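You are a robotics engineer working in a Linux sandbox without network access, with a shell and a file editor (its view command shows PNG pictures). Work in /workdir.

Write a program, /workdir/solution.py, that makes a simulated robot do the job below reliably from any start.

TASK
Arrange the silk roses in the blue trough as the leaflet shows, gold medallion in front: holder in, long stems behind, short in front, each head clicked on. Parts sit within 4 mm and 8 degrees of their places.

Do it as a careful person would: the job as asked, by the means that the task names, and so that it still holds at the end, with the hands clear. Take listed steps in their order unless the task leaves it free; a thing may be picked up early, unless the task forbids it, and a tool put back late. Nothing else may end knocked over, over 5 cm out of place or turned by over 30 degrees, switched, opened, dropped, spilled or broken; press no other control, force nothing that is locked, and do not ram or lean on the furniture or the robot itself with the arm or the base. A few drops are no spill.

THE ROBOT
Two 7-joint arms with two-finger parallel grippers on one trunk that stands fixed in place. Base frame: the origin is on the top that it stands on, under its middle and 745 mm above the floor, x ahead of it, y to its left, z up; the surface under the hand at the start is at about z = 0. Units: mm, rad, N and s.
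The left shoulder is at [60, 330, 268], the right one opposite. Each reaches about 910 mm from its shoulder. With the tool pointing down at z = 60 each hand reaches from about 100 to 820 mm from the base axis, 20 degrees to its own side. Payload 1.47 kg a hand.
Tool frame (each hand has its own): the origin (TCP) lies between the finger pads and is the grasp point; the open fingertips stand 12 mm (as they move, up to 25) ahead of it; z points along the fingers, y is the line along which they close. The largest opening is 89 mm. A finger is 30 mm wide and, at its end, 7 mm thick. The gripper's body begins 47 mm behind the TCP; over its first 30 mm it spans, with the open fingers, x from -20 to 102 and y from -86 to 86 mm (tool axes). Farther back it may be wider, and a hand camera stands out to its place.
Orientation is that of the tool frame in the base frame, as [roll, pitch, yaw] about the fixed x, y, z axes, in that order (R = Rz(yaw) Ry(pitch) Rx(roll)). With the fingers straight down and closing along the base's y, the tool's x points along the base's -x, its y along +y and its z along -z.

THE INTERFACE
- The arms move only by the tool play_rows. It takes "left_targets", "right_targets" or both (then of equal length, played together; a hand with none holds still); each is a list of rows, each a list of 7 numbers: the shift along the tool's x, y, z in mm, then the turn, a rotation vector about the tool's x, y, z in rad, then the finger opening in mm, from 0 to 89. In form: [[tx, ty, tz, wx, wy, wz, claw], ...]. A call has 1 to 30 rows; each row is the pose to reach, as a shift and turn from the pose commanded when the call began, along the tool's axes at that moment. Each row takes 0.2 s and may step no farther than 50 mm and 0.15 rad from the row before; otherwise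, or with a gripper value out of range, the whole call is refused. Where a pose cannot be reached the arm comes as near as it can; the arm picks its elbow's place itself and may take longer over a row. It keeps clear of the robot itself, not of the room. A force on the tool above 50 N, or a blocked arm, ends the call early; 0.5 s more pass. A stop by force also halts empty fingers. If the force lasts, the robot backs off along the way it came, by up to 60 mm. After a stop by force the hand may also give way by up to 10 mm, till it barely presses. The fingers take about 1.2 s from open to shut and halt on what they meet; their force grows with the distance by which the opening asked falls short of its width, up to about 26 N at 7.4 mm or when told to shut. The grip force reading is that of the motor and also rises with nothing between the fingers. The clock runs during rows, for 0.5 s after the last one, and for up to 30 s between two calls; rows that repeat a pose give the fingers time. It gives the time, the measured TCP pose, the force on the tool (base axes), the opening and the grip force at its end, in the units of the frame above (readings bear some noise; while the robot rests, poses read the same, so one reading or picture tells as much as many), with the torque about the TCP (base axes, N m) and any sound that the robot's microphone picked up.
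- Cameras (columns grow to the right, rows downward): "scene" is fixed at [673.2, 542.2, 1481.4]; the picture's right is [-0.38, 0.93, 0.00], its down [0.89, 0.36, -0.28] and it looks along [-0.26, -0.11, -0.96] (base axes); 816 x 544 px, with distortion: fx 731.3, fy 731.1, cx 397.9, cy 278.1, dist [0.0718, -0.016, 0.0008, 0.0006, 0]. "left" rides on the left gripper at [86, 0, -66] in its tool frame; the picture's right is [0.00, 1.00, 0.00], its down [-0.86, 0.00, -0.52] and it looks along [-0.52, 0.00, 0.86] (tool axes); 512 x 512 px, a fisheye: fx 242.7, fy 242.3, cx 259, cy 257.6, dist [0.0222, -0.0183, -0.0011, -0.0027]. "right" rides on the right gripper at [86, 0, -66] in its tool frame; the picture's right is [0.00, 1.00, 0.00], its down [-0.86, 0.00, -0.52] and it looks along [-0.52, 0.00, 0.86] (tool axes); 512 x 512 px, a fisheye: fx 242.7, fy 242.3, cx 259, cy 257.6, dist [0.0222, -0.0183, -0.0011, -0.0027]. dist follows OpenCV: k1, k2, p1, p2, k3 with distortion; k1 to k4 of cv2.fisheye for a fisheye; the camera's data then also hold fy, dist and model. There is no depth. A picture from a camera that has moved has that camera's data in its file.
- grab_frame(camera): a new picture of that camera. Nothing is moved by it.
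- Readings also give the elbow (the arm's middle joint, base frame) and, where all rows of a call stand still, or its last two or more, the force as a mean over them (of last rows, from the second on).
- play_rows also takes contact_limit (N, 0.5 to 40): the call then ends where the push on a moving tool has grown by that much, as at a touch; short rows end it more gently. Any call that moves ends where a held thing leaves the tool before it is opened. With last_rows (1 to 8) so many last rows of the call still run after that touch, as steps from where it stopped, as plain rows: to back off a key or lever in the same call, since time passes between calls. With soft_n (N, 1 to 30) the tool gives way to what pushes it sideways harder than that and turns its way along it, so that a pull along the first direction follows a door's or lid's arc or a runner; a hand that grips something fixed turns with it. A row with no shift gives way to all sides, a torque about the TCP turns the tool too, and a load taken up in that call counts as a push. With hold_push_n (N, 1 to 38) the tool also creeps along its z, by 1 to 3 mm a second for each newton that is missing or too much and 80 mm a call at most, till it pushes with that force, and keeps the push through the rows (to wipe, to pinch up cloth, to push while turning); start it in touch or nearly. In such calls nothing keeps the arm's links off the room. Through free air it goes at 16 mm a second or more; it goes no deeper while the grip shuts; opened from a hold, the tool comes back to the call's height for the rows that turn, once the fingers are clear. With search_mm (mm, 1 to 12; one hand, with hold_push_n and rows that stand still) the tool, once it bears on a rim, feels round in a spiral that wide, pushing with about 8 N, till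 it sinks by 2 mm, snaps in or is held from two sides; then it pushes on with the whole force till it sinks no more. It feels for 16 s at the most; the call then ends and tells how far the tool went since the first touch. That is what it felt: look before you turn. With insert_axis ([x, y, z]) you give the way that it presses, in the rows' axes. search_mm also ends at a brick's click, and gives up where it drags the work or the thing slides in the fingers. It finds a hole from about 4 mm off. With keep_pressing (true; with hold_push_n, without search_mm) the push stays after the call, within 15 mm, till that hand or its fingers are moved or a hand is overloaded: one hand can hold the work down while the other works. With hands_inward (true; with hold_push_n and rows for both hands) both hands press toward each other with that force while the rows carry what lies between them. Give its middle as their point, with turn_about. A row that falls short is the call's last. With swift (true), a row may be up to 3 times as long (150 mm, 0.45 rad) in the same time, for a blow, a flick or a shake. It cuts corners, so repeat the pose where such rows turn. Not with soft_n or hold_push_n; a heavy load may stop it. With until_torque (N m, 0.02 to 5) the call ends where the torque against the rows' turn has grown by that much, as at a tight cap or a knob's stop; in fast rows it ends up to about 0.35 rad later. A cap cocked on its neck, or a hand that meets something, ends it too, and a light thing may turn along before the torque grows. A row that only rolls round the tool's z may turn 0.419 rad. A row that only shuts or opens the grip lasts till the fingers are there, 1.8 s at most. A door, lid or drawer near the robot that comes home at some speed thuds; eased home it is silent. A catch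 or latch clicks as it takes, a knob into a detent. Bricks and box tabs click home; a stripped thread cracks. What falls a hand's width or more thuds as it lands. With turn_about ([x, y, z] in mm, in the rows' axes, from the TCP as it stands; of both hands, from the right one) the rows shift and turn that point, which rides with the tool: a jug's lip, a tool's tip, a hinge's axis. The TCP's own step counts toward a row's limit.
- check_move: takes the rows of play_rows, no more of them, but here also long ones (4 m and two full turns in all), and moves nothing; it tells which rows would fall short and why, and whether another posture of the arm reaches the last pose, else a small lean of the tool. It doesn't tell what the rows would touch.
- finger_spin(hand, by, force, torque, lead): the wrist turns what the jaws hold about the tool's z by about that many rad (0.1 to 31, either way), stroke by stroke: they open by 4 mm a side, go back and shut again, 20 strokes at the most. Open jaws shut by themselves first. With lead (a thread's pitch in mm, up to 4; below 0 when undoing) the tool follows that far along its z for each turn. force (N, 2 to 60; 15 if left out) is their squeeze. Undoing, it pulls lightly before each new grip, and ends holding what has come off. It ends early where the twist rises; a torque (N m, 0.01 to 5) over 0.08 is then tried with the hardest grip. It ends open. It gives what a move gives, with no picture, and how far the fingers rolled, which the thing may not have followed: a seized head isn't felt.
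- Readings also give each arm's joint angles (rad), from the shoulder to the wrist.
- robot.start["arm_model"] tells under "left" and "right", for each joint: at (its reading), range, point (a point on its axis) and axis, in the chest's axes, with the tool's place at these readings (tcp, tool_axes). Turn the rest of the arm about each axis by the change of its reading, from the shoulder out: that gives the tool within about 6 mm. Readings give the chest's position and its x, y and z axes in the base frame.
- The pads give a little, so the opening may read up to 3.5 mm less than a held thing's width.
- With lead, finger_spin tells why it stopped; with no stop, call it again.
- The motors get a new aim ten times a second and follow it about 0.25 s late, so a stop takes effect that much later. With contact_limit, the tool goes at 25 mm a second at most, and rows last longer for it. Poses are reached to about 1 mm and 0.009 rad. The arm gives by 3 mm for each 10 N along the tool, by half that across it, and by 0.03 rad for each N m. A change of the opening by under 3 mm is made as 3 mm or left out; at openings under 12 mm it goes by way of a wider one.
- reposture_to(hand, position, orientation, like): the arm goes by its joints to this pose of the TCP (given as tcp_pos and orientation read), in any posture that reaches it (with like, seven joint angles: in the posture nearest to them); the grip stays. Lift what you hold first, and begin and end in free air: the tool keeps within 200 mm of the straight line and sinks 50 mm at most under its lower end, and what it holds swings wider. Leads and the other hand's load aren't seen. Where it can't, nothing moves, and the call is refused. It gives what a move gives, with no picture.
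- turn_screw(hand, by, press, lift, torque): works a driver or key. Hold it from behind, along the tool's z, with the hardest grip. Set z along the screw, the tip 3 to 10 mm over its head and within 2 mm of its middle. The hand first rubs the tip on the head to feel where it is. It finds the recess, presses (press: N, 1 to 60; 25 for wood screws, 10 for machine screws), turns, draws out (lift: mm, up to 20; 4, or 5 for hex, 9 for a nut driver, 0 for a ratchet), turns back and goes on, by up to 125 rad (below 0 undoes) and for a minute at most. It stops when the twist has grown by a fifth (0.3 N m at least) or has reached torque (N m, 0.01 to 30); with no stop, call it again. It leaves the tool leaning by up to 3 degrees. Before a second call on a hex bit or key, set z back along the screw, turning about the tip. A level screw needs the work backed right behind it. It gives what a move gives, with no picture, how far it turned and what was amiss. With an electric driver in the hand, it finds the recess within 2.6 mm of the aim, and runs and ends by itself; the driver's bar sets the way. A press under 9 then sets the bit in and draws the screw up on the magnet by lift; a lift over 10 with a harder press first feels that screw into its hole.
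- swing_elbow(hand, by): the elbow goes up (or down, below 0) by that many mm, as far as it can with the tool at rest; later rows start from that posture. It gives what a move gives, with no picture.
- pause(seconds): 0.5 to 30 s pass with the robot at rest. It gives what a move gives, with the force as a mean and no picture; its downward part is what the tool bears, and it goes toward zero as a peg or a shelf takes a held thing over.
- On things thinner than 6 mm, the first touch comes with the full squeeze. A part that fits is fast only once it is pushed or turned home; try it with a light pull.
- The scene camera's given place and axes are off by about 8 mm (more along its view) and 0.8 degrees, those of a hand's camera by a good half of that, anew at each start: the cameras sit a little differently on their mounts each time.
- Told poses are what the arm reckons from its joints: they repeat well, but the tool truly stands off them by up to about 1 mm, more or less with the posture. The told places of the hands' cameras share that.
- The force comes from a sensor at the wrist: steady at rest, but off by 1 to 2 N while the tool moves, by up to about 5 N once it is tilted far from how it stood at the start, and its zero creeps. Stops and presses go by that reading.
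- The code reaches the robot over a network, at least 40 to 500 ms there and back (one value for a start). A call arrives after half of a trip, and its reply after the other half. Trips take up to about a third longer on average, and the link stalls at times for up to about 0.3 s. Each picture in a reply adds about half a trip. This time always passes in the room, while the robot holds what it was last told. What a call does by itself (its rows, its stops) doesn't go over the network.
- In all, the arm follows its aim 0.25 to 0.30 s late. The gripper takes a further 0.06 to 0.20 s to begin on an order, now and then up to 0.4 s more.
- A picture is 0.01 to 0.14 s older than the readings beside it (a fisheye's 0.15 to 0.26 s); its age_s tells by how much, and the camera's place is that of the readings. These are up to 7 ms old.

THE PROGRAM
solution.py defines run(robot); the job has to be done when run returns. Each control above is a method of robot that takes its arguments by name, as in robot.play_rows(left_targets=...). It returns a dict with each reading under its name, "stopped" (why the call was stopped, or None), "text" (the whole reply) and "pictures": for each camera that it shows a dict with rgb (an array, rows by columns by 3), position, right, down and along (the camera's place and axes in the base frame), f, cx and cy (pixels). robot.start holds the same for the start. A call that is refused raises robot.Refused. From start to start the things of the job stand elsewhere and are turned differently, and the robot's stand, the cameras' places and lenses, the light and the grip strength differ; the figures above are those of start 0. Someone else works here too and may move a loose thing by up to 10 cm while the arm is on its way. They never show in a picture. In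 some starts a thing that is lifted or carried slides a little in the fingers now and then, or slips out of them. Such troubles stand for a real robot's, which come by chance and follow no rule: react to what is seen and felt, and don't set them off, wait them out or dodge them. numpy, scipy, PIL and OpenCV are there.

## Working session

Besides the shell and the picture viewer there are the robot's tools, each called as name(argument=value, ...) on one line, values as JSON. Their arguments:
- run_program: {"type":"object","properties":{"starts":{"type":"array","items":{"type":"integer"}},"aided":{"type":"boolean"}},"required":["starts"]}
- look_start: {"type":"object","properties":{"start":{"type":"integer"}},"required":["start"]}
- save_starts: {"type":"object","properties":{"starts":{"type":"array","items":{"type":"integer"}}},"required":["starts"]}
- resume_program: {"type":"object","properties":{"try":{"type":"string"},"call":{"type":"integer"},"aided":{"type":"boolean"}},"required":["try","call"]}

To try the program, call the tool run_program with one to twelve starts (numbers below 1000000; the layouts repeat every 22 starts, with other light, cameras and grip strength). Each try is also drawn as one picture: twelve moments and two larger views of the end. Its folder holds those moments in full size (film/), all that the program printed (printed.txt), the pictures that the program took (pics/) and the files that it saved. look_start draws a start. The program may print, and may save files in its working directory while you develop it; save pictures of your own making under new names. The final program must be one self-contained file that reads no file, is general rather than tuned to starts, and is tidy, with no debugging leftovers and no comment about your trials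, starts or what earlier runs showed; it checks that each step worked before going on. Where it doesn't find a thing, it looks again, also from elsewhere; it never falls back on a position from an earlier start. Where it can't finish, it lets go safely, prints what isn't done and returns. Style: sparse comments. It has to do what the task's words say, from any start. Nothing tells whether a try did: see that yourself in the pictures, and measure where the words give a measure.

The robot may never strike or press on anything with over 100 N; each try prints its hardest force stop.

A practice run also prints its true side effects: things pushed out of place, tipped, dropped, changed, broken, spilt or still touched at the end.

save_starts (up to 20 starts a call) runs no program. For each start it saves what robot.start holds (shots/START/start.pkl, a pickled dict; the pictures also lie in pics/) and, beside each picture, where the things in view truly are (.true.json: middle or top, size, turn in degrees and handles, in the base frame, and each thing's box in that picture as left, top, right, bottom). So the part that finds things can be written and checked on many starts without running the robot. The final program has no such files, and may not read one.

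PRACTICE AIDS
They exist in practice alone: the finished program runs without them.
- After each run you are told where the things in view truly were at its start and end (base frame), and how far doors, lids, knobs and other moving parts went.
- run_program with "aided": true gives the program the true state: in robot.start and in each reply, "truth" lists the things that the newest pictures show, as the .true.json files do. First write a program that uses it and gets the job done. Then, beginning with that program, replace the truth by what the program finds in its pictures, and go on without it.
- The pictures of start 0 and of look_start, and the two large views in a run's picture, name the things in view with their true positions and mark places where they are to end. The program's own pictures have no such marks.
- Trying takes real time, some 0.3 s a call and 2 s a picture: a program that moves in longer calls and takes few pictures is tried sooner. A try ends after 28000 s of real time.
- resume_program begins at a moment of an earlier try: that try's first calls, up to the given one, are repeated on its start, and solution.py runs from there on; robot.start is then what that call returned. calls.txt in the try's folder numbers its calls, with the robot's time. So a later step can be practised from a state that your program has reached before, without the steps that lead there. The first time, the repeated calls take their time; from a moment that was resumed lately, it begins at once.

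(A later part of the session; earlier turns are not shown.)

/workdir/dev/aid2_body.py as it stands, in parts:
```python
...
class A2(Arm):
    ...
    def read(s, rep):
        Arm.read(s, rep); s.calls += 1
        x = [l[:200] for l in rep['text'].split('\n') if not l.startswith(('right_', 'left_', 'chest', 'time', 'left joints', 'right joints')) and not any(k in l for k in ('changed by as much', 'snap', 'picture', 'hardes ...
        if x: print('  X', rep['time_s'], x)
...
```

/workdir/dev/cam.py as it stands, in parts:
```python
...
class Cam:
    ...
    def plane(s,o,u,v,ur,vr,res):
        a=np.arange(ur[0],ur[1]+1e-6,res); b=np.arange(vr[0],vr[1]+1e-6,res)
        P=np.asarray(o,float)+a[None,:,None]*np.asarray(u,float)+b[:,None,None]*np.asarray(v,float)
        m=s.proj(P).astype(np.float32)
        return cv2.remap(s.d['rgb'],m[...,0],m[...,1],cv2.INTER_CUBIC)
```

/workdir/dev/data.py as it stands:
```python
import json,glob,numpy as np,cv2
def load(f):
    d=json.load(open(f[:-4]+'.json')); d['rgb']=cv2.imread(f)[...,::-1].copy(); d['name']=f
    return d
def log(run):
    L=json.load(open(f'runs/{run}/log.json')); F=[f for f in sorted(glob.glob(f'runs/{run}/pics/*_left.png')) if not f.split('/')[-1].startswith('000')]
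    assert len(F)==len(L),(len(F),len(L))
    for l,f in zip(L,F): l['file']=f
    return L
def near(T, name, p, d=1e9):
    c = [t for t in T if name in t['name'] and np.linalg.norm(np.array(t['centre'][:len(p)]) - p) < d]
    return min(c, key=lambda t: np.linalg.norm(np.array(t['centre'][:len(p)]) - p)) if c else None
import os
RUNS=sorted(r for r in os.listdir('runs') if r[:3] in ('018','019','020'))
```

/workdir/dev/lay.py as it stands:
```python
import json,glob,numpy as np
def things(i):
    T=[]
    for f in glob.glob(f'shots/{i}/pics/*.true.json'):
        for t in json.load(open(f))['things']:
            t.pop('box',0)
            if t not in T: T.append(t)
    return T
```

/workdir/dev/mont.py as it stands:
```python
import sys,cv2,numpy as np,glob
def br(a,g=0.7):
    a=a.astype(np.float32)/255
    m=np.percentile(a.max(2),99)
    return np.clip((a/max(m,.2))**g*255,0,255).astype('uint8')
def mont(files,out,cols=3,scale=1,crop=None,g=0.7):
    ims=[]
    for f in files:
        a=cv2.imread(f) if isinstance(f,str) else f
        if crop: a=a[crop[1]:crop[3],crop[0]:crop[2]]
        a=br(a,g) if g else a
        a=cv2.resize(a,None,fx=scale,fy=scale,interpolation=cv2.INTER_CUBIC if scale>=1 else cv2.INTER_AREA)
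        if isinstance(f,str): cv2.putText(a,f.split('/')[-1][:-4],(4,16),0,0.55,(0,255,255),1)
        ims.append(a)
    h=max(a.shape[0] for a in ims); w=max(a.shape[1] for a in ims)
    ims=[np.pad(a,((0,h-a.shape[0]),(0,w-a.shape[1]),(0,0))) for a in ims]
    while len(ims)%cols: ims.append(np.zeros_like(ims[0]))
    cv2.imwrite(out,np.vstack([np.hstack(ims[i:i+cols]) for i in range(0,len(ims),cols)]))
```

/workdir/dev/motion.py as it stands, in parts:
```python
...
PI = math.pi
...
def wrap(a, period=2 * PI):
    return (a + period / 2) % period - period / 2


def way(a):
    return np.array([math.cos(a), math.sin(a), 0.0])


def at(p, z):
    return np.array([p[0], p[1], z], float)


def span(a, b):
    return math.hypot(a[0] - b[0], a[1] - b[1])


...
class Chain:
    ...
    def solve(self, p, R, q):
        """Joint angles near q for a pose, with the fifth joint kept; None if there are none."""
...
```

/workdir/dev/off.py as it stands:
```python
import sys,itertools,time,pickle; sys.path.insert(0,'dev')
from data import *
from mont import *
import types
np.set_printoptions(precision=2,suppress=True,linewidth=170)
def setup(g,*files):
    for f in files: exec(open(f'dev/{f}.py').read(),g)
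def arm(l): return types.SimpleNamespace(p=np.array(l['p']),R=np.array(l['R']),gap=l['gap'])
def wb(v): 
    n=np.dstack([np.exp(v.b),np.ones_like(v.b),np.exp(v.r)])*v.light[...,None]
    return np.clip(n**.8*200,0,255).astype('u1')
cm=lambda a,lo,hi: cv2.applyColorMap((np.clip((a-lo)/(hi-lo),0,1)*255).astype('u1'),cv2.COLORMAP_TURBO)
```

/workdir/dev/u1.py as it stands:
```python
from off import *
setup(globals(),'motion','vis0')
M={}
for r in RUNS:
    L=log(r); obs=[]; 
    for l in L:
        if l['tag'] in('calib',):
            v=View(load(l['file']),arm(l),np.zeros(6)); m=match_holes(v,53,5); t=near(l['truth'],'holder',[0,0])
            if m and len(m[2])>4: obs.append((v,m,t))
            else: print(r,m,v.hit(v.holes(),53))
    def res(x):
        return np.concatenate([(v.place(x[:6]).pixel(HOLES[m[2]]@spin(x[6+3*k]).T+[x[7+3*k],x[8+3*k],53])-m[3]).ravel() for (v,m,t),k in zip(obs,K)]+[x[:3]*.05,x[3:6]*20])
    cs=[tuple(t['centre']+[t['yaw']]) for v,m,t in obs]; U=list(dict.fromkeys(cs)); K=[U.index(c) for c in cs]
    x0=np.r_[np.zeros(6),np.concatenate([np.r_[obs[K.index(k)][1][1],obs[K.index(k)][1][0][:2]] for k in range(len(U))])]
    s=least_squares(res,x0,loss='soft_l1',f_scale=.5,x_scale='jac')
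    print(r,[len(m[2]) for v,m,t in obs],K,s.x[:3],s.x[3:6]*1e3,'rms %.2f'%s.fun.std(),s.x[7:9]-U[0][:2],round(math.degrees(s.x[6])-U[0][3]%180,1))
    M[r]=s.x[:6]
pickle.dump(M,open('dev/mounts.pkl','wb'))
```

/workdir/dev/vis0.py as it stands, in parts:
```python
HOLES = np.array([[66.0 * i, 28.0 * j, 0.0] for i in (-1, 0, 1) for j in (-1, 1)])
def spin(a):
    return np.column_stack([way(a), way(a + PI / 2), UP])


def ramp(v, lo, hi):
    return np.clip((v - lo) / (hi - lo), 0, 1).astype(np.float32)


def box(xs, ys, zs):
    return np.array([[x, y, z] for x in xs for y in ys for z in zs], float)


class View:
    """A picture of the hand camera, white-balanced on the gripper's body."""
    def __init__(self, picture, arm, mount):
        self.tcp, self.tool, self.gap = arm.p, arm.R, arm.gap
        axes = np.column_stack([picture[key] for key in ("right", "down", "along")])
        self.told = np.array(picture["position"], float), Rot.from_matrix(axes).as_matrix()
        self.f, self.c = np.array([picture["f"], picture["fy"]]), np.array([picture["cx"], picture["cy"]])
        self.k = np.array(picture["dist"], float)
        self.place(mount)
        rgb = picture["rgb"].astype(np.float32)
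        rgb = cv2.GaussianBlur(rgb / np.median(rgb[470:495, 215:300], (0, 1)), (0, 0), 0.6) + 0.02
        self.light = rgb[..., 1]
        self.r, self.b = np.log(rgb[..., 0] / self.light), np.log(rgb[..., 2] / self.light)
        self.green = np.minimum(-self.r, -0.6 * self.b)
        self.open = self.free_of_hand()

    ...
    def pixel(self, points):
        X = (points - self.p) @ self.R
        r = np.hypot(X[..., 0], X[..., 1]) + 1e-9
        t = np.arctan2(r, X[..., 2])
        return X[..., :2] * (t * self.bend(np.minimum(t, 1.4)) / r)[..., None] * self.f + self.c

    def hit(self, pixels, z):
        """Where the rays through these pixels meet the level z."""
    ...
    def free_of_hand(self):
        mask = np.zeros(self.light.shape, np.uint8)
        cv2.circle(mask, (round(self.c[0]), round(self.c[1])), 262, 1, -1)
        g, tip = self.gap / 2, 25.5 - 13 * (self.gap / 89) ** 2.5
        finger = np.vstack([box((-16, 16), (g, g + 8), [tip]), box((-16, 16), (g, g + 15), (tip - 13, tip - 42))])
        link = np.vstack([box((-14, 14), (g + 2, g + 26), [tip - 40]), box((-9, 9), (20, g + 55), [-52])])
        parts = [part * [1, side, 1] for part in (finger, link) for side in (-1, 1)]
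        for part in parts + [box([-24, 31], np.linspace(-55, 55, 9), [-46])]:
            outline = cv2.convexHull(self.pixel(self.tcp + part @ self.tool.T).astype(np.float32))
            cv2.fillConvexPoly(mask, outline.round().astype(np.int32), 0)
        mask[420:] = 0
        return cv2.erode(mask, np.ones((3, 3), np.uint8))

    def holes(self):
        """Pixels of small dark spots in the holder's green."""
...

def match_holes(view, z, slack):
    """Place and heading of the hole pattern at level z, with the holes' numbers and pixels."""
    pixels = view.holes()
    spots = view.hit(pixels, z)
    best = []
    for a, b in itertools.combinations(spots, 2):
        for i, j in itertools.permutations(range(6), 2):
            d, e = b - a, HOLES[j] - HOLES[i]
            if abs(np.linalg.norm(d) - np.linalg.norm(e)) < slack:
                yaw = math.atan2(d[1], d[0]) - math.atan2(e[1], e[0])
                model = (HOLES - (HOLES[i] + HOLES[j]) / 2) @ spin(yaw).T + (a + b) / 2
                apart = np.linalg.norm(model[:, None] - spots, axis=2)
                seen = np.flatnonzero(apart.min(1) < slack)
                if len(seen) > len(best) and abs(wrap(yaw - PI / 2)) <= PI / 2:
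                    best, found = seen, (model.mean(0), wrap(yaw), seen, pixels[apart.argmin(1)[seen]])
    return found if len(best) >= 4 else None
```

View /workdir/v/a.png

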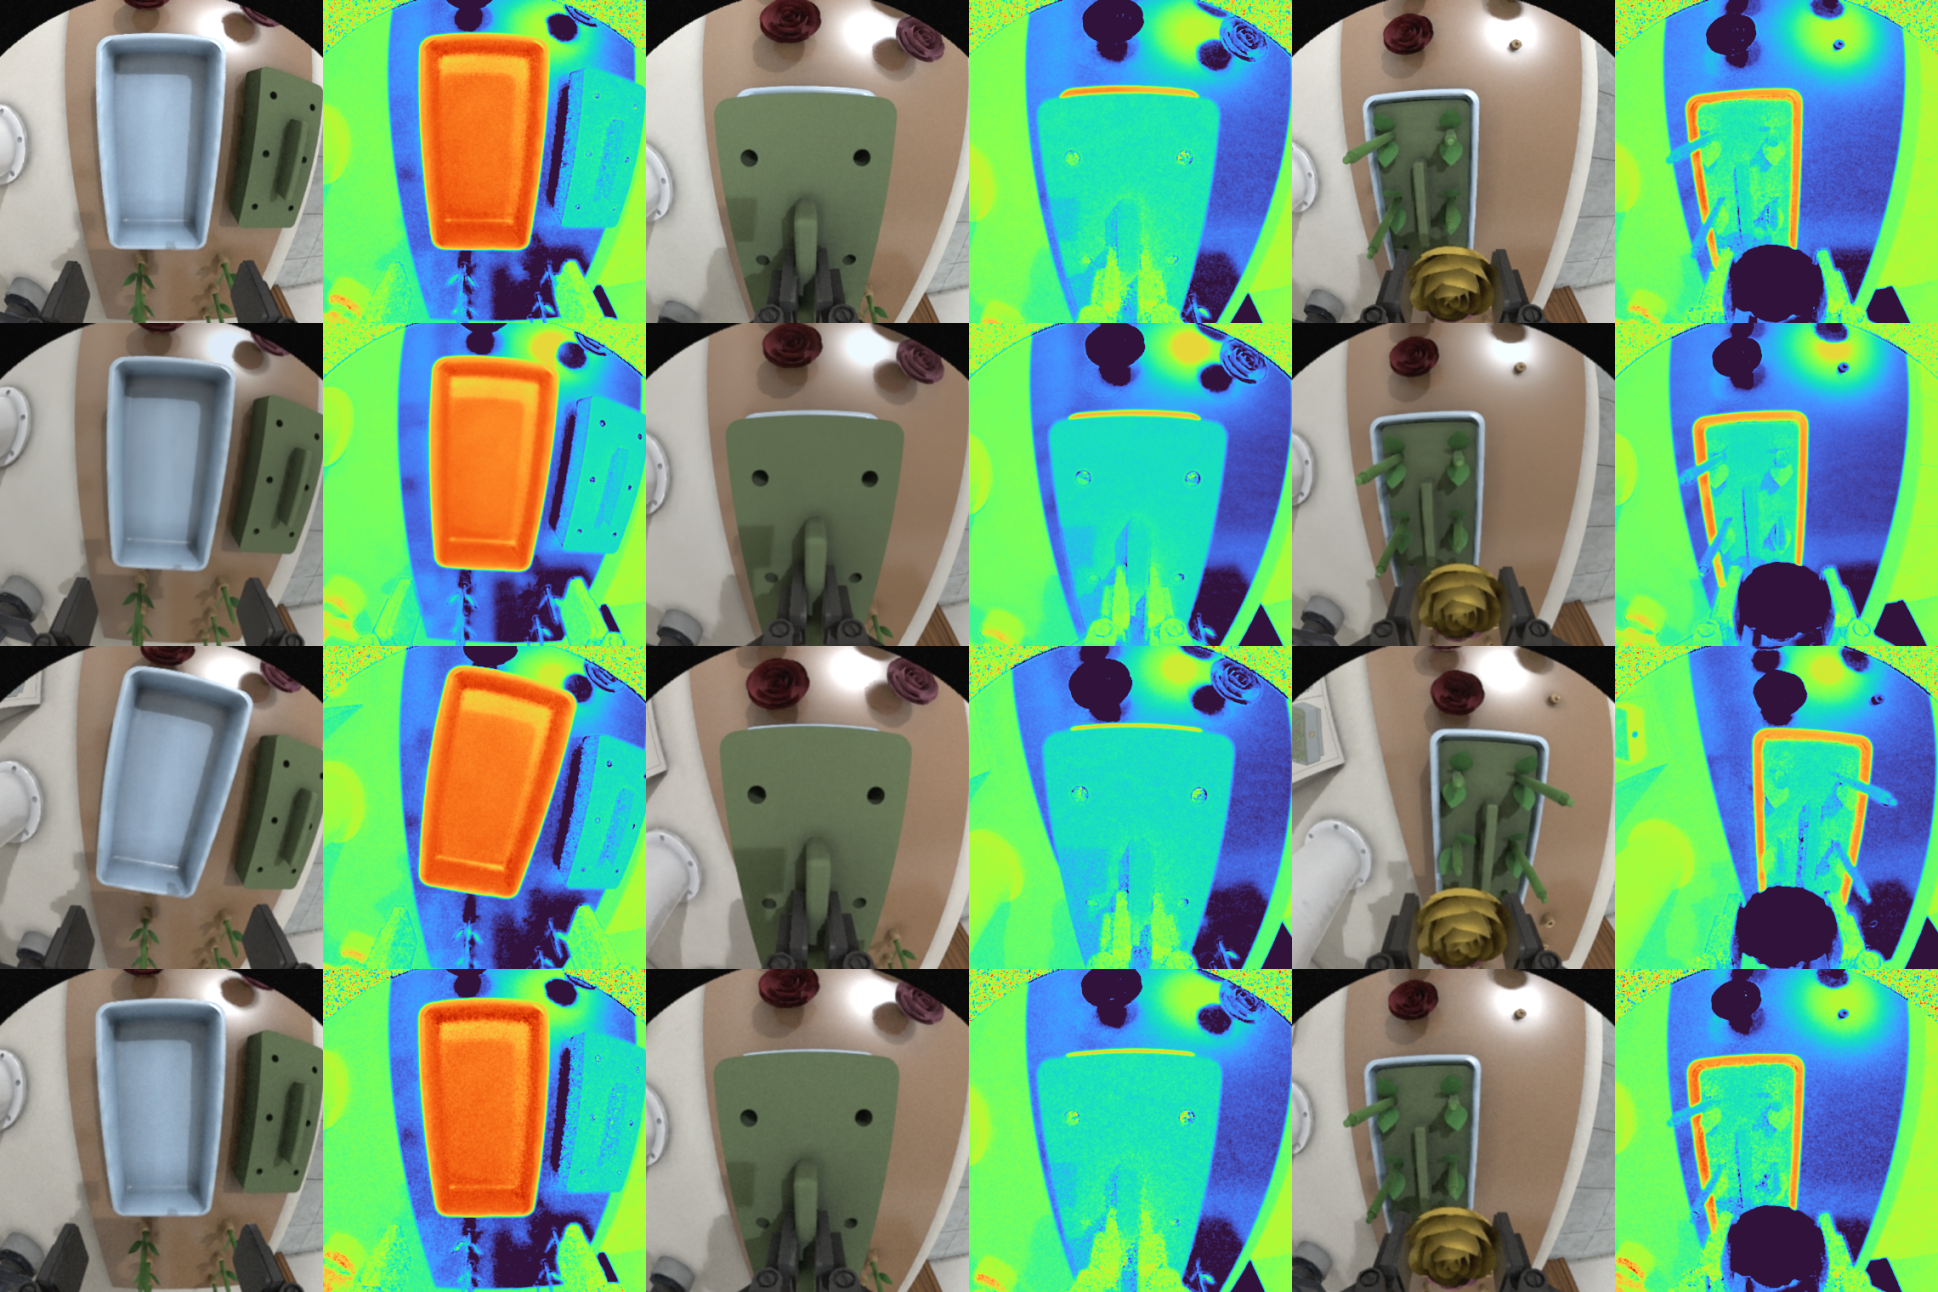

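```bash
cd /workdir && python - <<'EOF'
s=open('dev/vis0.py').read()
s=s.replace('''        rgb = picture["rgb"].astype(np.float32)
        rgb = cv2.GaussianBlur(rgb / np.median(rgb[470:495, 215:300], (0, 1)), (0, 0), 0.6) + 0.02
''','''        raw = picture["rgb"].astype(np.float32)
        white = np.median(raw[470:495, 215:300], (0, 1))
        rgb = cv2.GaussianBlur(np.minimum(raw / white, 255 / white.max()), (0, 0), 0.6) + 0.02
''')
s=s.replace('''g, tip = self.gap / 2, 25.5''','''g, tip = self.gap * 0.48, 25.5''')
s=s.replace('''box([-24, 31], np.linspace(-55, 55, 9), [-46])]:''','''box((-24, 25), (-35, 35), [-47])]:''').replace("mask[420:] = 0","mask[400:] = 0")
i=s.index('def match_holes')
s=s[:i]+'''def match_holes(view, z, stretch=0.03):
    """Numbers and pixels of the holder's holes, with the pattern's middle and heading at level z."""
    pixels = view.holes()
    spots = view.hit(pixels, z) @ [1, 1j, 0]
    pattern, best = HOLES @ [1, 1j, 0], []
    for a, b in itertools.combinations(spots, 2):
        for i, j in itertools.permutations(range(6), 2):
            turn = (b - a) / (pattern[j] - pattern[i])
            if abs(abs(turn) - 1) < stretch and turn.imag >= 0:
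                model = a + turn * (pattern - pattern[i])
                apart = np.abs(model[:, None] - spots)
                seen = np.flatnonzero(apart.min(1) < 3)
                if len(seen) > len(best):
                    middle = np.array([model.mean().real, model.mean().imag, z])
                    best, found = seen, (seen, pixels[apart.argmin(1)[seen]], middle, np.angle(turn))
    return found if len(best) >= 5 else None


class Patch:
    """The part of a view around some points, redrawn without distortion."""

    def __init__(self, view, cover, points, margin):
        self.p = view.p
        along = points.mean(0) - view.p
        along /= np.linalg.norm(along)
        far = points[np.argmax(np.linalg.norm(np.cross(points - view.p, along), axis=1))] - view.p
        side = np.cross(far, along)
        side /= np.linalg.norm(side)
        self.R, self.f, self.corner = np.column_stack([side, np.cross(along, side), along]), view.f[0], 0
        self.f *= min(1, 200 / np.ptp(self.flat(points), axis=0).max())
        flat = self.flat(points)
        self.corner = flat.min(0) - margin
        self.size = tuple(int(n) for n in np.ptp(flat, axis=0) + 2 * margin)
        u, v = np.meshgrid(*[np.arange(n) + c for n, c in zip(self.size, self.corner)])
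        source = view.pixel(view.p + np.dstack([u, v, np.full_like(u, self.f)]) @ self.R.T).astype(np.float32)
        self.cover = cv2.remap(cover, source, None, cv2.INTER_LINEAR)
        self.open = cv2.remap(view.open.astype(np.float32), source, None, cv2.INTER_LINEAR)

    def flat(self, points):
        X = (points - self.p) @ self.R
        return X[:, :2] / np.maximum(X[:, 2:], 5) * self.f - self.corner

    def draw(self, parts):
        canvas = np.zeros((4 * self.size[1], 4 * self.size[0]), np.uint8)
        for part in parts:
            outline = cv2.convexHull(np.clip(self.flat(part) * 64 + 24, -9e4, 9e4).astype(np.int32))
            cv2.fillConvexPoly(canvas, outline, 255, shift=4)
        return cv2.resize(canvas, self.size, interpolation=cv2.INTER_AREA) / np.float32(255)

    def misfit(self, parts, blur):
        return cv2.GaussianBlur((self.draw(parts) - self.cover) * self.open, (0, 0), blur).ravel()


def fit(views, cover, shape, steps, stiff=0.0, blurs=(3, 1), margin=12):
    """Offsets x that make the convex parts shape(x) match the cover in all views, and how well they do."""
    x, steps = np.zeros(len(steps)), np.array(steps, float)
    patches = [Patch(view, cover(view), np.vstack(shape(x)), margin) for view in views]
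    stiff = np.diag(stiff * steps ** 2)
    for blur in blurs:
        misfit = lambda x: np.concatenate([patch.misfit(parts, blur) for parts in [shape(x)] for patch in patches])
        for _ in range(10):
            J = np.array([misfit(x + e) - misfit(x - e) for e in np.diag(steps)]) / 2
            move = np.linalg.solve(J @ J.T + stiff + 0.01 * np.eye(len(x)), -J @ misfit(x) - stiff @ (x / steps))
            x = x + steps * np.clip(move, -3 * blur, 3 * blur)
            if np.abs(move).max() < 0.1 * blur:
                break
    drawn = [patch.draw(shape(x)) * patch.open for patch in patches]
    return x, min((d * patch.cover).sum() / max(d.sum(), 30) for d, patch in zip(drawn, patches))


def ring(radius, z, n=12):
    return np.array([at(radius * way(2 * PI * k / n), z) for k in range(n)])


def rounded(length, width, radius, z):
    return np.vstack([ring(radius, z, 16) + corner for corner in box((-1, 1), (-1, 1), [0]) * [length / 2 - radius, width / 2 - radius, 0]])


def posed(parts, p, R):
    return [part @ R.T + p for part in parts]
'''
open('dev/vis0.py','w').write(s)
s=open('dev/u1.py').read()
s=s.replace("match_holes(v,53,5)","match_holes(v,53,.15)").replace("len(m[2])>4","len(m[0])>4").replace("HOLES[m[2]]","HOLES[m[0]]").replace("-m[3])","-m[1])").replace("obs[K.index(k)][1][1],obs[K.index(k)][1][0][:2]","obs[K.index(k)][1][3],obs[K.index(k)][1][2][:2]").replace("len(m[2]) for","len(m[0]) for")
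open('dev/u1.py','w').write(s)
EOF
python dev/u1.py | head -3
cat > dev/u3.py <<'EOF'
from off import *
setup(globals(),'motion','vis0')
M=pickle.load(open('dev/mounts.pkl','rb'))
blue=lambda v: ramp(v.b-v.r,0.0,.25)
out=[]
for r in RUNS:
    L=log(r); ls=[l for l in L if l['tag'] in('trough','calib') ]+L[1:3]
    t=near(ls[3]['truth'],'trough',[0,0]); vs=[View(load(l['file']),arm(l),M[r]) for l in ls]
    def shape(x): return posed([np.vstack([rounded(210+x[3],105+x[4],12+x[5],82+x[6]),rounded(206+x[3],101+x[4],10+x[5],85),rounded(200+x[7],95+x[7],10,30+x[8]),rounded(170+x[9],70+x[9],10,9)])],at(np.array(t['centre'][:2])+x[:2],0),spin(math.radians(t['yaw'])+x[2]))
    t0=time.time(); x,q=fit(vs[3:4],blue,lambda x:shape(np.r_[x,np.zeros(7)]),[.5,.5,.005]); t1=time.time()-t0
    x2,q2=fit(vs,blue,shape,[.5,.5,.005]+[1]*7,.05)
    print(r,x*[1,1,57],round(q,2),round(t1,2),x2*([1,1,57]+[1]*7),round(q2,2))
    if len(out)<12:
        for v in vs:
            P=Patch(v,blue(v),np.vstack(shape(x2)),12); out.append(cm((P.draw(shape(x2))-P.cover)*P.open,-1,1))
mont(out,'v/a.png',6,1.5,g=0)
EOF
python dev/u3.py
```

```text
018_start10 [6, 6, 6] [0, 0, 0] [-3.96  4.37  3.02] [-2.21 -5.48 -4.  ] rms 0.13 [0.09 0.93] 0.0
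019_start11 [6, 6, 6] [0, 0, 0] [  1.21   0.43 -14.7 ] [-0.44 -4.75 -1.72] rms 0.15 [0.53 0.05] -0.4
019_start2 [6, 6, 6] [0, 0, 0] [ 0.85  0.29 -5.67] [7.61 1.37 3.78] rms 0.09 [-0.02 -0.55] -0.4
018_start10 [0.51 0.93 0.09] 0.99 0.03 [ 0.37  1.52  0.23  2.04  2.83  2.91 -3.59 -1.54  4.51 -9.  ] 0.96
019_start11 [ 0.22 -0.34 -0.83] 0.97 0.04 [-0.48  0.18 -0.82  1.64  1.94  1.76 -2.13  2.96  8.22 -6.86] 0.94
019_start2 [-0.12  0.26 -0.42] 0.98 0.05 [ -0.36   0.42  -0.5    1.78   1.61   2.11  -1.67   3.41  13.97 -13.98] 0.95
019_start5 [ 0.9  -0.02  0.47] 0.98 0.04 [  0.72  -0.41   0.49   0.74   0.09   1.13   0.9    3.03  14.82 -15.98] 0.95
019_start6 [-0.49 -0.82  0.21] 0.98 0.05 [ -0.62  -0.84   0.41   2.6    1.92   3.6   -2.26   0.37  12.3  -11.94] 0.96
019_start7 [1.14 0.15 0.2 ] 0.98 0.05 [  1.3    0.58   0.16   1.68   0.89   1.97  -0.69   0.97  11.72 -12.59] 0.94
019_start8 [ 0.67 -1.12  0.09] 0.98 0.04 [  0.39  -0.77   0.01   1.69   2.38   2.6   -2.9    2.61  14.32 -12.19] 0.95
020_start12 [-0.54 -0.91  0.11] 0.99 0.04 [-0.14 -0.94  0.01 -0.31 -0.43 -1.07  1.96  5.42 14.69 -6.63] 0.96
020_start13 [-0.76  0.42  0.53] 0.97 0.04 [ -0.92   0.76   0.47   1.61   1.02   2.57  -0.91   2.81  17.15 -16.82] 0.94
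020_start14 [0.44 1.33 0.12] 0.99 0.04 [  0.19   1.43   0.08   2.38   2.08   2.77  -1.26   1.65  12.08 -13.18] 0.95
020_start15 [ 0.49 -0.04 -0.54] 0.97 0.03 [  0.75   1.8   -0.53   1.76   2.67   3.5   -4.19   2.01  14.54 -19.57] 0.95
020_start16 [ 2.53 -1.07 -0.08] 0.98 0.04 [ 2.15  0.3   0.05  1.47  2.81  3.08 -2.89  2.79 13.64 -7.16] 0.96
020_start17 [-1.53 -1.4  -0.23] 0.99 0.1 [ -1.67  -0.69  -0.27   2.25   2.98   3.68  -2.94   2.76  13.17 -14.46] 0.94
020_start18 [ 0.23 -1.04  0.31] 0.98 0.04 [  0.28  -1.51   0.29  -0.82  -1.04  -0.46   2.76   2.81  14.37 -12.9 ] 0.95
020_start9 [-0.48 -0.97 -0.58] 0.98 0.03 [ -1.    -0.29  -0.55   2.31   3.63   3.93  -4.55   2.86  15.99 -17.24] 0.96
```

View /workdir/v/a.png

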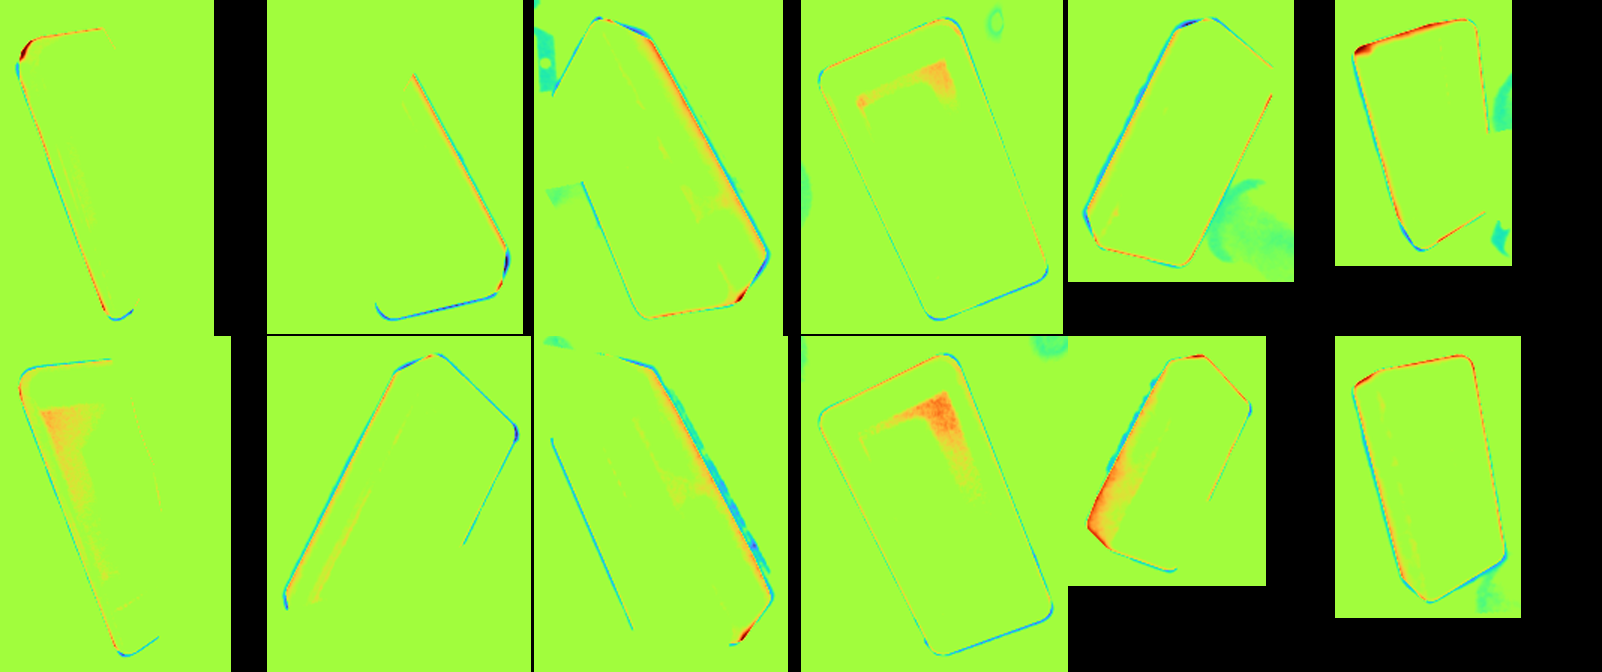

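```bash
cd /workdir && cat > dev/u4.py <<'EOF'
from off import *
setup(globals(),'motion','vis0')
M=pickle.load(open('dev/mounts.pkl','rb'))
green=lambda v: ramp(v.green,-.02,.25)
def stem(n,y):
    parts=[np.vstack([ring(4+y[0],0+y[11]),ring(4+y[0],n-8)]),np.vstack([ring(2.5+y[0],n-8),ring(2.5+y[0],n+y[12])])]
    for s,dz in ((1,y[1]),(-1,-y[1])):
        a=np.array([3+y[2],0,41+y[3]+dz]); b=np.array([22+y[4],0,67+y[5]+dz]); nrm=np.cross((b-a)/np.linalg.norm(b-a),[0,1,0])
        pts=[a+t*(b-a)+e*w*np.array([0,1,0])+nrm*c for t,w,c in((0,1,0),(.2,7+y[6],y[9]*.7),(.45,10+y[7],y[9]),(.75,6.5+y[8],y[9]*.7),(1,0,0)) for e in(-1,1)]
        pts+=[a+.45*(b-a)+nrm*y[10]]
        parts.append(np.array(pts)*[s,s,1])
    return parts
out=[];Y=[]
for r in RUNS[::2]:
    L=log(r)
    for i,l in enumerate(L):
        if l['tag']=='stem_view' and L[i+1]['tag']=='stem_pre' and np.random.RandomState(i).rand()<.5:
            t=near(l['truth'],'stem',l['p'][:2]); n=t['size'][2]
            if t['tilt']: continue
            ls=L[i:i+2]+[L[3],L[2]]; vs=[View(load(l['file']),arm(l),M[r]) for l in ls]; vs=vs[:2]+[v for v in vs[2:] if abs(v.p[1]-t['centre'][1])<100]
            def shape(x): return posed(stem(round(n),x[3:]),at(np.array(t['centre'][:2])+x[:2],9),spin(math.radians(t['yaw'])+x[2]))
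            x,q=fit(vs,green,shape,[.4,.4,.03,.3]+[.7]*12,np.r_[0,0,0,[.02]*13])
            Y.append(x); 
            if len(out)<24:
                for v in vs[:2]:
                    P=Patch(v,green(v),np.vstack(shape(x)),12); out+=[cm(P.cover*P.open,0,1),cm((P.draw(shape(x))-P.cover)*P.open,-1,1)]
Y=np.array(Y); Y[:,2]*=57; print(len(Y)); print(np.median(Y,0)); print(Y.std(0))
mont(out,'v/a.png',12,2.2,g=0)
EOF
time python dev/u4.py
```

```text
21
[-0.21 -0.15 -0.16 -0.59 -1.67  0.35  3.03  0.16  1.11  0.19 -0.11  0.08 -0.54  0.   22.26  0.68]
[0.9  0.89 0.65 0.12 0.49 0.15 1.33 0.28 1.16 0.3  0.19 0.15 0.35 0.4  3.77 0.83]
real	0m9.571s
user	0m9.630s
sys	0m0.088s
```

View /workdir/v/a.png

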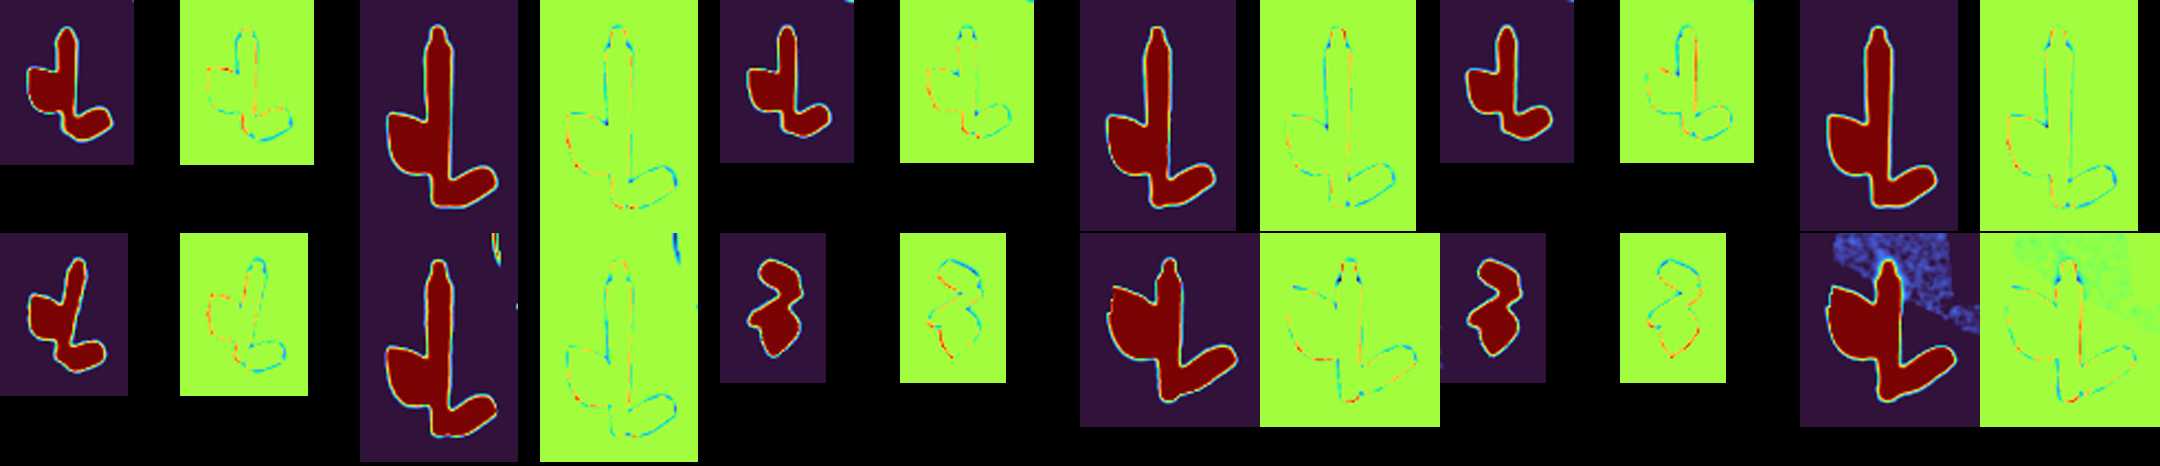

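```bash
cd /workdir && cat > dev/u5.py <<'EOF'
exec(open('dev/u4.py').read().split('out=[]')[0])
y0=np.array([-.59,0,.35,3.03,.16,1.11,.19,-.11,.08,-.54,0,22,.68])
for r in ('020_start9','020_start13','018_start10','020_start18'):
    L=log(r); seen=set()
    for i,l in enumerate(L):
        if l['tag'] in('stem_view','survey','calib','trough'):
            v=View(load(l['file']),arm(l),M[r]); o=[]
            for t in l['truth']:
                if 'stem' not in t['name'] or 'holder' in t['name'] or t['tilt'] or t['centre'][2]>80: continue
                if np.linalg.norm(v.p-t['centre'])>290 or span(v.p,t['centre'])<70: continue
                def shape(x): y=y0.copy(); y[1]=x[3]; return posed(stem(round(t['size'][2]),y),at(np.array(t['centre'][:2])+x[:2],9),spin(math.radians(t['yaw'])+x[2]))
                x,q=fit([v],green,shape,[.4,.4,.03,.7])
                if q>.85: o.append((int(t['yaw']),round(math.degrees(wrap(math.atan2(*(v.p-t['centre'])[1::-1])-math.radians(t['yaw'])))),round(float(x[3]),1)))
            if o: print(r,l['tag'],o)
EOF
python dev/u5.py
```

```text
020_start9 calib [(15, 85, -1.3)]
020_start9 calib [(15, 68, -1.0)]
020_start9 calib [(15, 53, -3.1)]
020_start9 trough [(177, -95, -2.1)]
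020_start9 stem_view [(177, -64, -1.8), (177, -42, -1.7)]
020_start9 stem_view [(177, -64, -2.1), (177, -43, -1.9)]
020_start9 stem_view [(177, -43, -1.7)]
020_start9 stem_view [(177, -57, -1.7), (15, 138, -0.8)]
020_start9 stem_view [(-40, 144, -1.4), (177, -43, -1.7)]
020_start9 stem_view [(-40, 138, -0.5)]
020_start13 calib [(176, -77, -1.8)]
020_start13 calib [(176, -106, -2.0)]
020_start13 stem_view [(176, -64, -1.3), (176, -42, -1.7)]
020_start13 stem_view [(176, -64, -1.2), (176, -42, -1.4)]
020_start13 stem_view [(176, -43, -1.1)]
020_start13 stem_view [(176, -43, -1.6)]
020_start13 stem_view [(176, -42, -0.9)]
020_start13 stem_view [(176, -42, -1.2)]
018_start10 survey [(-178, -145, -2.7)]
018_start10 calib [(-178, -79, -1.8)]
018_start10 calib [(-178, -95, -2.1)]
018_start10 calib [(-178, -105, -2.1)]
018_start10 stem_view [(-178, -71, -1.5), (-178, -53, -1.7)]
018_start10 stem_view [(-178, -71, -1.7), (-178, -53, -1.1)]
018_start10 stem_view [(-178, -53, -1.6)]
018_start10 stem_view [(-178, -70, -1.9), (-178, -53, -2.1)]
018_start10 stem_view [(-178, -71, -1.6), (-178, -53, -1.4)]
018_start10 stem_view [(-178, -53, -1.3)]
020_start18 survey [(-180, -88, -1.7)]
020_start18 survey [(-180, -159, -1.8), (-180, 168, -1.4)]
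020_start18 calib [(-180, -77, -0.9)]
020_start18 calib [(-180, -95, -1.9)]
020_start18 calib [(-180, -106, -1.7)]
020_start18 stem_view [(-180, -67, -2.1), (-180, -46, -1.4)]
020_start18 stem_view [(-180, -67, -1.9), (-180, -46, -1.0)]
020_start18 stem_view [(-180, -47, -1.6)]
020_start18 stem_view [(-180, -67, -1.7), (-180, -46, -1.7)]
020_start18 stem_view [(-15, 120, -1.7), (-180, -46, -1.6)]
020_start18 stem_view [(-15, 134, -1.8)]
```

```bash
cd /workdir && ls v | head -80; ls runs; grep -l -i leaf dev/*.py
```

```text
a.png
b.png
leaf.png
m0.png
m1.png
m2.png
002_start3
003_start3
004_start3
005_start3
006_start3
007_start3
008_start3
009_start3
010_start3
011_start3
012_start3
013_start0
013_start1
013_start10
013_start9
014_start10
015_start4
016_start4
017_start4
018_start10
019_start11
019_start2
019_start5
019_start6
019_start7
019_start8
020_start12
020_start13
020_start14
020_start15
020_start16
020_start17
020_start18
020_start9
dev/e1.py
```

View /workdir/v/leaf.png

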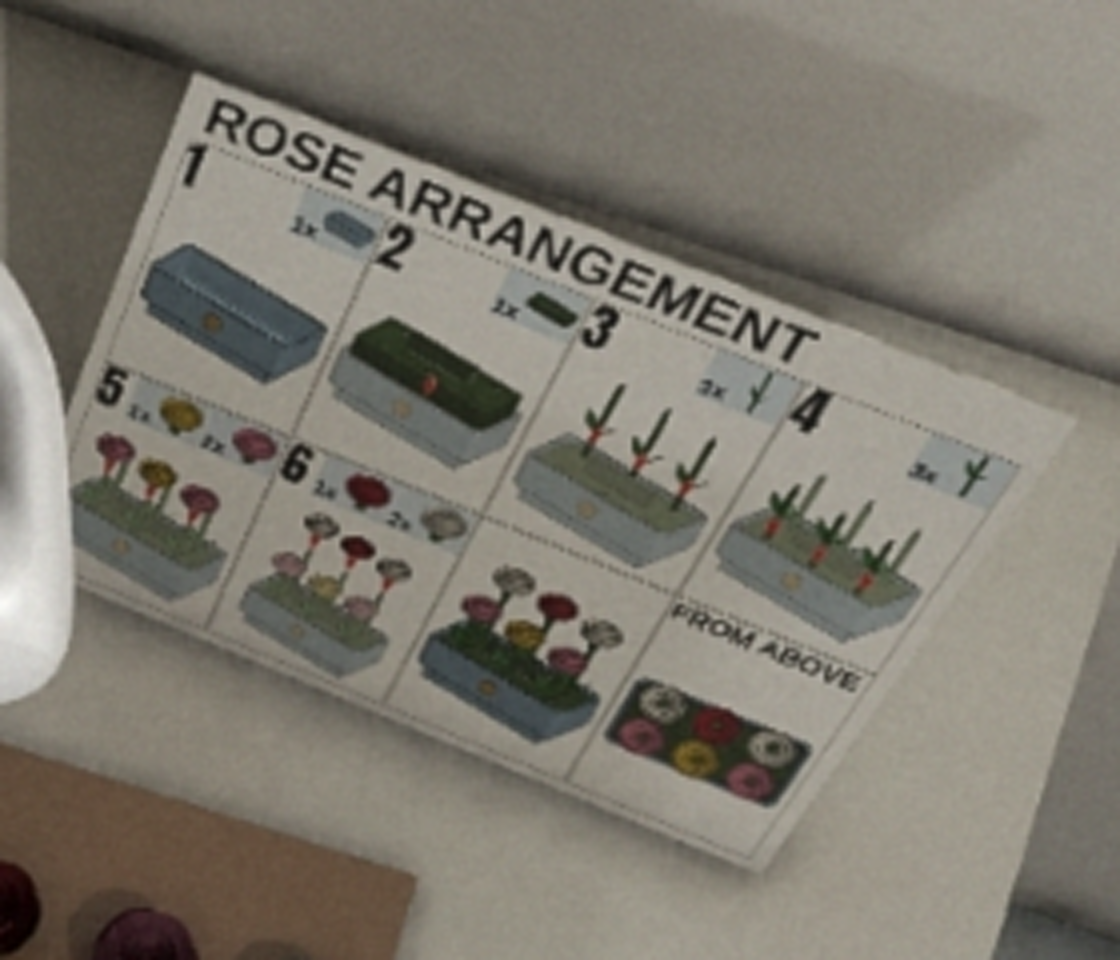

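```bash
cd /workdir && cat dev/e1.py | head -40; ls runs/002_start3/pics | head -30; python -c "
import json
print([ (t['name'],t['centre'],t['size'],t['yaw'],t['tilt']) for t in json.load(open('shots/3/pics/000_scene.true.json'))['things']][:5])"
```

```text
def run(robot):
    L = Arm(robot, 'left')
    print(robot.start.keys())
    T = robot.start['truth']
    print(T)
    rep = L.go([400, 400, 300], down(math.pi))
    print(rep['text']); print(rep.keys())
    rep = L.look(); print(rep['text']); print(rep.keys())
    # heads
    L.go([430, 560, 160]); L.look()
    L.go([440, 446, 110]); L.look()
    L.go([440, 446, 220])
    L.go([490, 270, 200]); L.look()
    L.go([490, 270, 130]); L.look()
    L.go([490, 270, 220])
    L.go([380, 270, 220]); L.look()
    L.go([380, 20, 220]); L.look()
    L.go([440, 16, 150]); L.look()
    L.go([440, 16, 250])
    L.go([400, 100, 250], down(math.pi/2))
    L.go([300, 100, 250], down(0)); L.look()
    L.go([280, 17, 165], down(0)); L.look()
    L.go([300, 100, 250], down(0))
    L.go([300, 270, 250], down(0)); L.look()
    L.go([300, 270, 140], down(0)); L.look()
    L.go([300, 270, 250], down(0))
    L.go([300, 600, 300], down(0)); L.look()
    # leaflet
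    c = np.array([11, 619, 133.]); yaw = math.radians(72)
    u = np.array([math.cos(yaw), math.sin(yaw), 0]); f = np.array([math.sin(yaw), -math.cos(yaw), 0])
    v = (-193 * f + np.array([0, 0, 265])); v /= np.linalg.norm(v)
    n = np.cross(u, v)
    for a, b, dist in [(0, 0, 260), (50, 50, 150), (150, 50, 150), (150, -50, 160), (50, -50, 160), (-50, -50, 160)]:
        t = c + a * u + b * v
        nn = n + np.array([0, 0, 0.25]); nn /= np.linalg.norm(nn)
        p, R = cam_pose(t + nn * dist, t, v)
        print(p, R[:, 2], (p - c) @ n)
        L.go(p, R); L.look()
000_left.json
000_left.png
000_right.json
000_right.png
000_scene.json
000_scene.png
[('blue flower trough', [307.0, 272.0, 47.0], [210.0, 105.0, 76.0], 89.0, 0), ('green stem holder', [452.0, 270.0, 43.0], [194.0, 89.0, 68.0], 89.0, 0), ('long rose stem', [278.0, -58.0, 73.0], [45.0, 20.0, 128.0], 179.0, 0), ('long rose stem', [279.0, 17.0, 73.0], [45.0, 20.0, 128.0], 179.0, 0), ('long rose stem', [280.0, 92.0, 73.0], [45.0, 20.0, 128.0], 179.0, 0)]
```

```bash
cd /workdir && ls runs/003_start3/pics/*_left.png | tail -8; python - <<'EOF'
import sys; sys.path.insert(0,'dev')
from cam import *
from mont import *
F=sorted(glob.glob('runs/003_start3/pics/*_left.png'))[-6:]
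c = np.array([11, 619, 133.]); yaw = math.radians(72)
u = np.array([math.cos(yaw), math.sin(yaw), 0]); f = np.array([math.sin(yaw), -math.cos(yaw), 0])
v = (-193 * f + np.array([0, 0, 265])); v /= np.linalg.norm(v)
out=[Cam(load(F[i]),np.load('dev/c3.npy')).plane(c,u,-v,(a,a+130),(-125,5),.14)[...,::-1] for i,a in ((1,-10),(2,100))]
mont(out,'v/a.png',2,1)
EOF
```

```text
runs/003_start3/pics/035_left.png
runs/003_start3/pics/039_left.png
runs/003_start3/pics/041_left.png
runs/003_start3/pics/044_left.png
runs/003_start3/pics/046_left.png
runs/003_start3/pics/048_left.png
runs/003_start3/pics/051_left.png
runs/003_start3/pics/053_left.png
```

View /workdir/v/a.png

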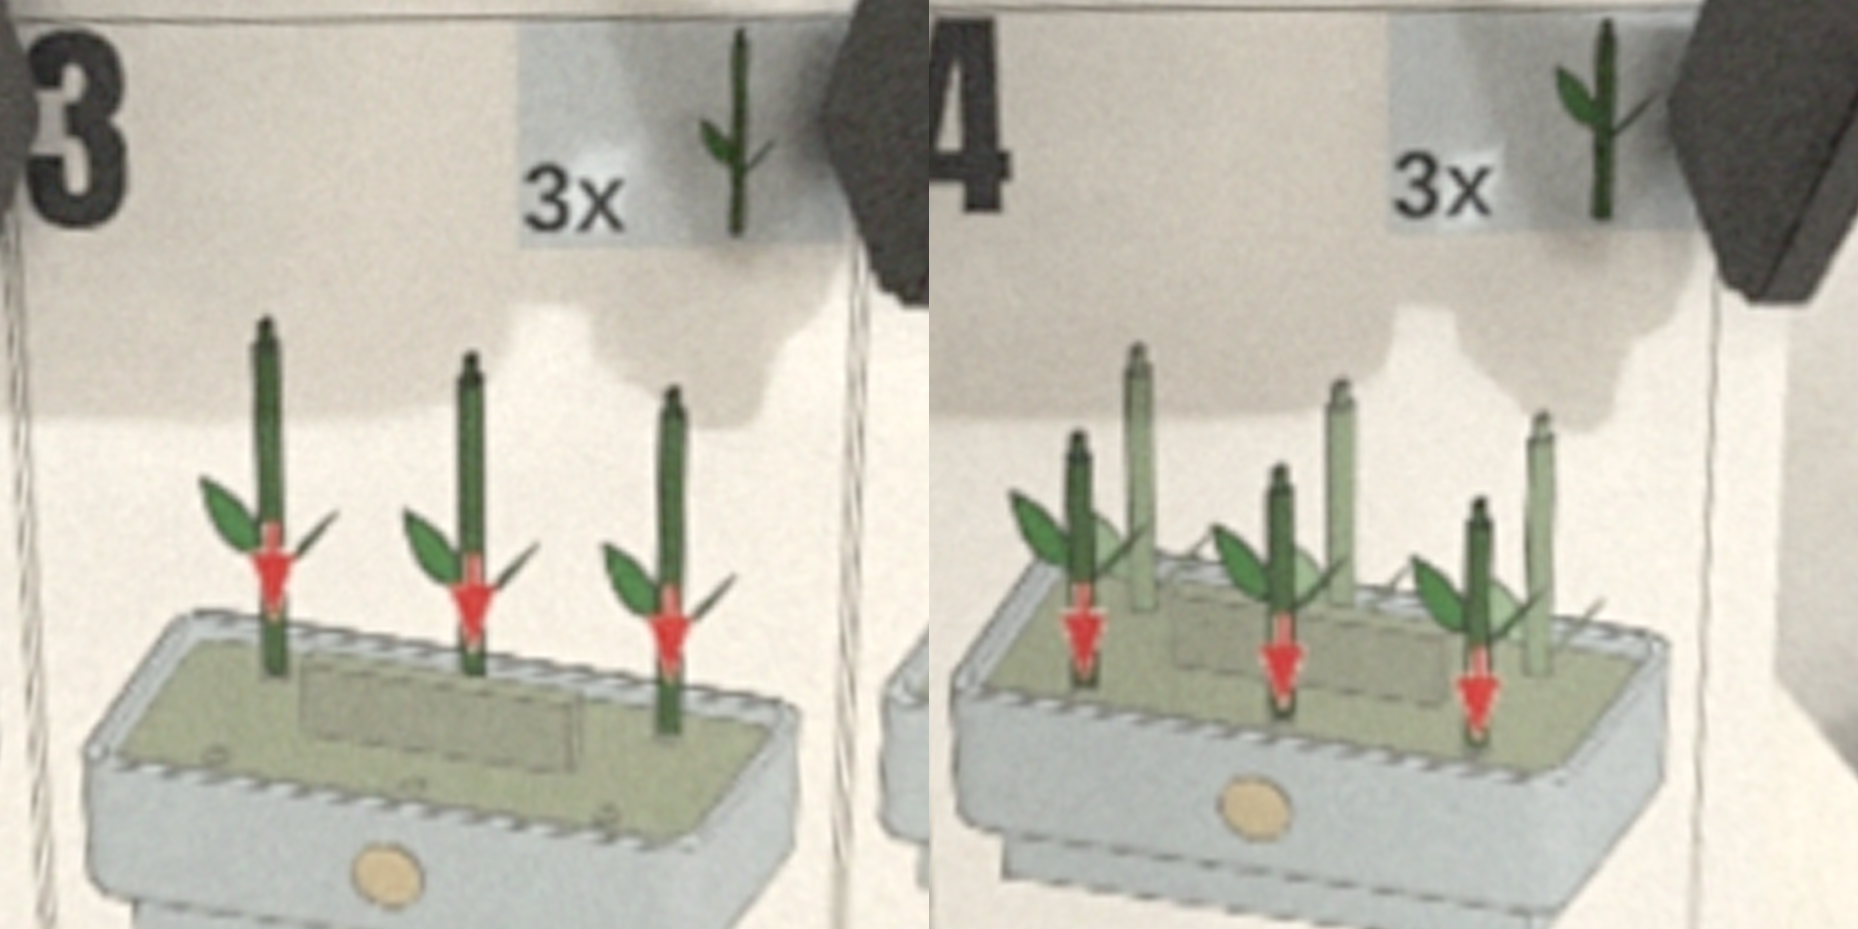

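```bash
cd /workdir && cat > dev/u6.py <<'EOF'
from off import *
from lay import things
for s in (0,3,10,11):
    print([(t['name'][:9],t.get('yaw'),t['size']) for t in things(s) if 'head' in t['name'] or 'trough' in t['name'] or 'board' in t['name']][:8])
setup(globals(),'motion','vis0')
M=pickle.load(open('dev/mounts.pkl','rb'))
out=[]
for r in ('019_start2','020_start13','020_start15','019_start8'):
    L=log(r)
    for l in L[:2]:
        v=View(load(l['file']),arm(l),M[r]); out+=[wb(v),cm(v.b-v.r,-1,.2),cm(v.r,-.1,.8),cm(v.b,-.8,.2)]
mont(out[:16]+out[24:28],'v/a.png',4,1.3,crop=(60,110,420,330),g=0)
EOF
python dev/u6.py
```

```text
[('blue flow', 123.0, [210.0, 105.0, 76.0]), ('brown wor', 93.0, [760.0, 320.0, 31.0])]
[('blue flow', 89.0, [210.0, 105.0, 76.0]), ('brown wor', 89.0, [760.0, 320.0, 31.0])]
[('blue flow', -75.0, [210.0, 105.0, 76.0]), ('brown wor', 92.0, [760.0, 320.0, 31.0])]
[('blue flow', -61.0, [210.0, 105.0, 76.0]), ('brown wor', 91.0, [760.0, 320.0, 31.0])]
```

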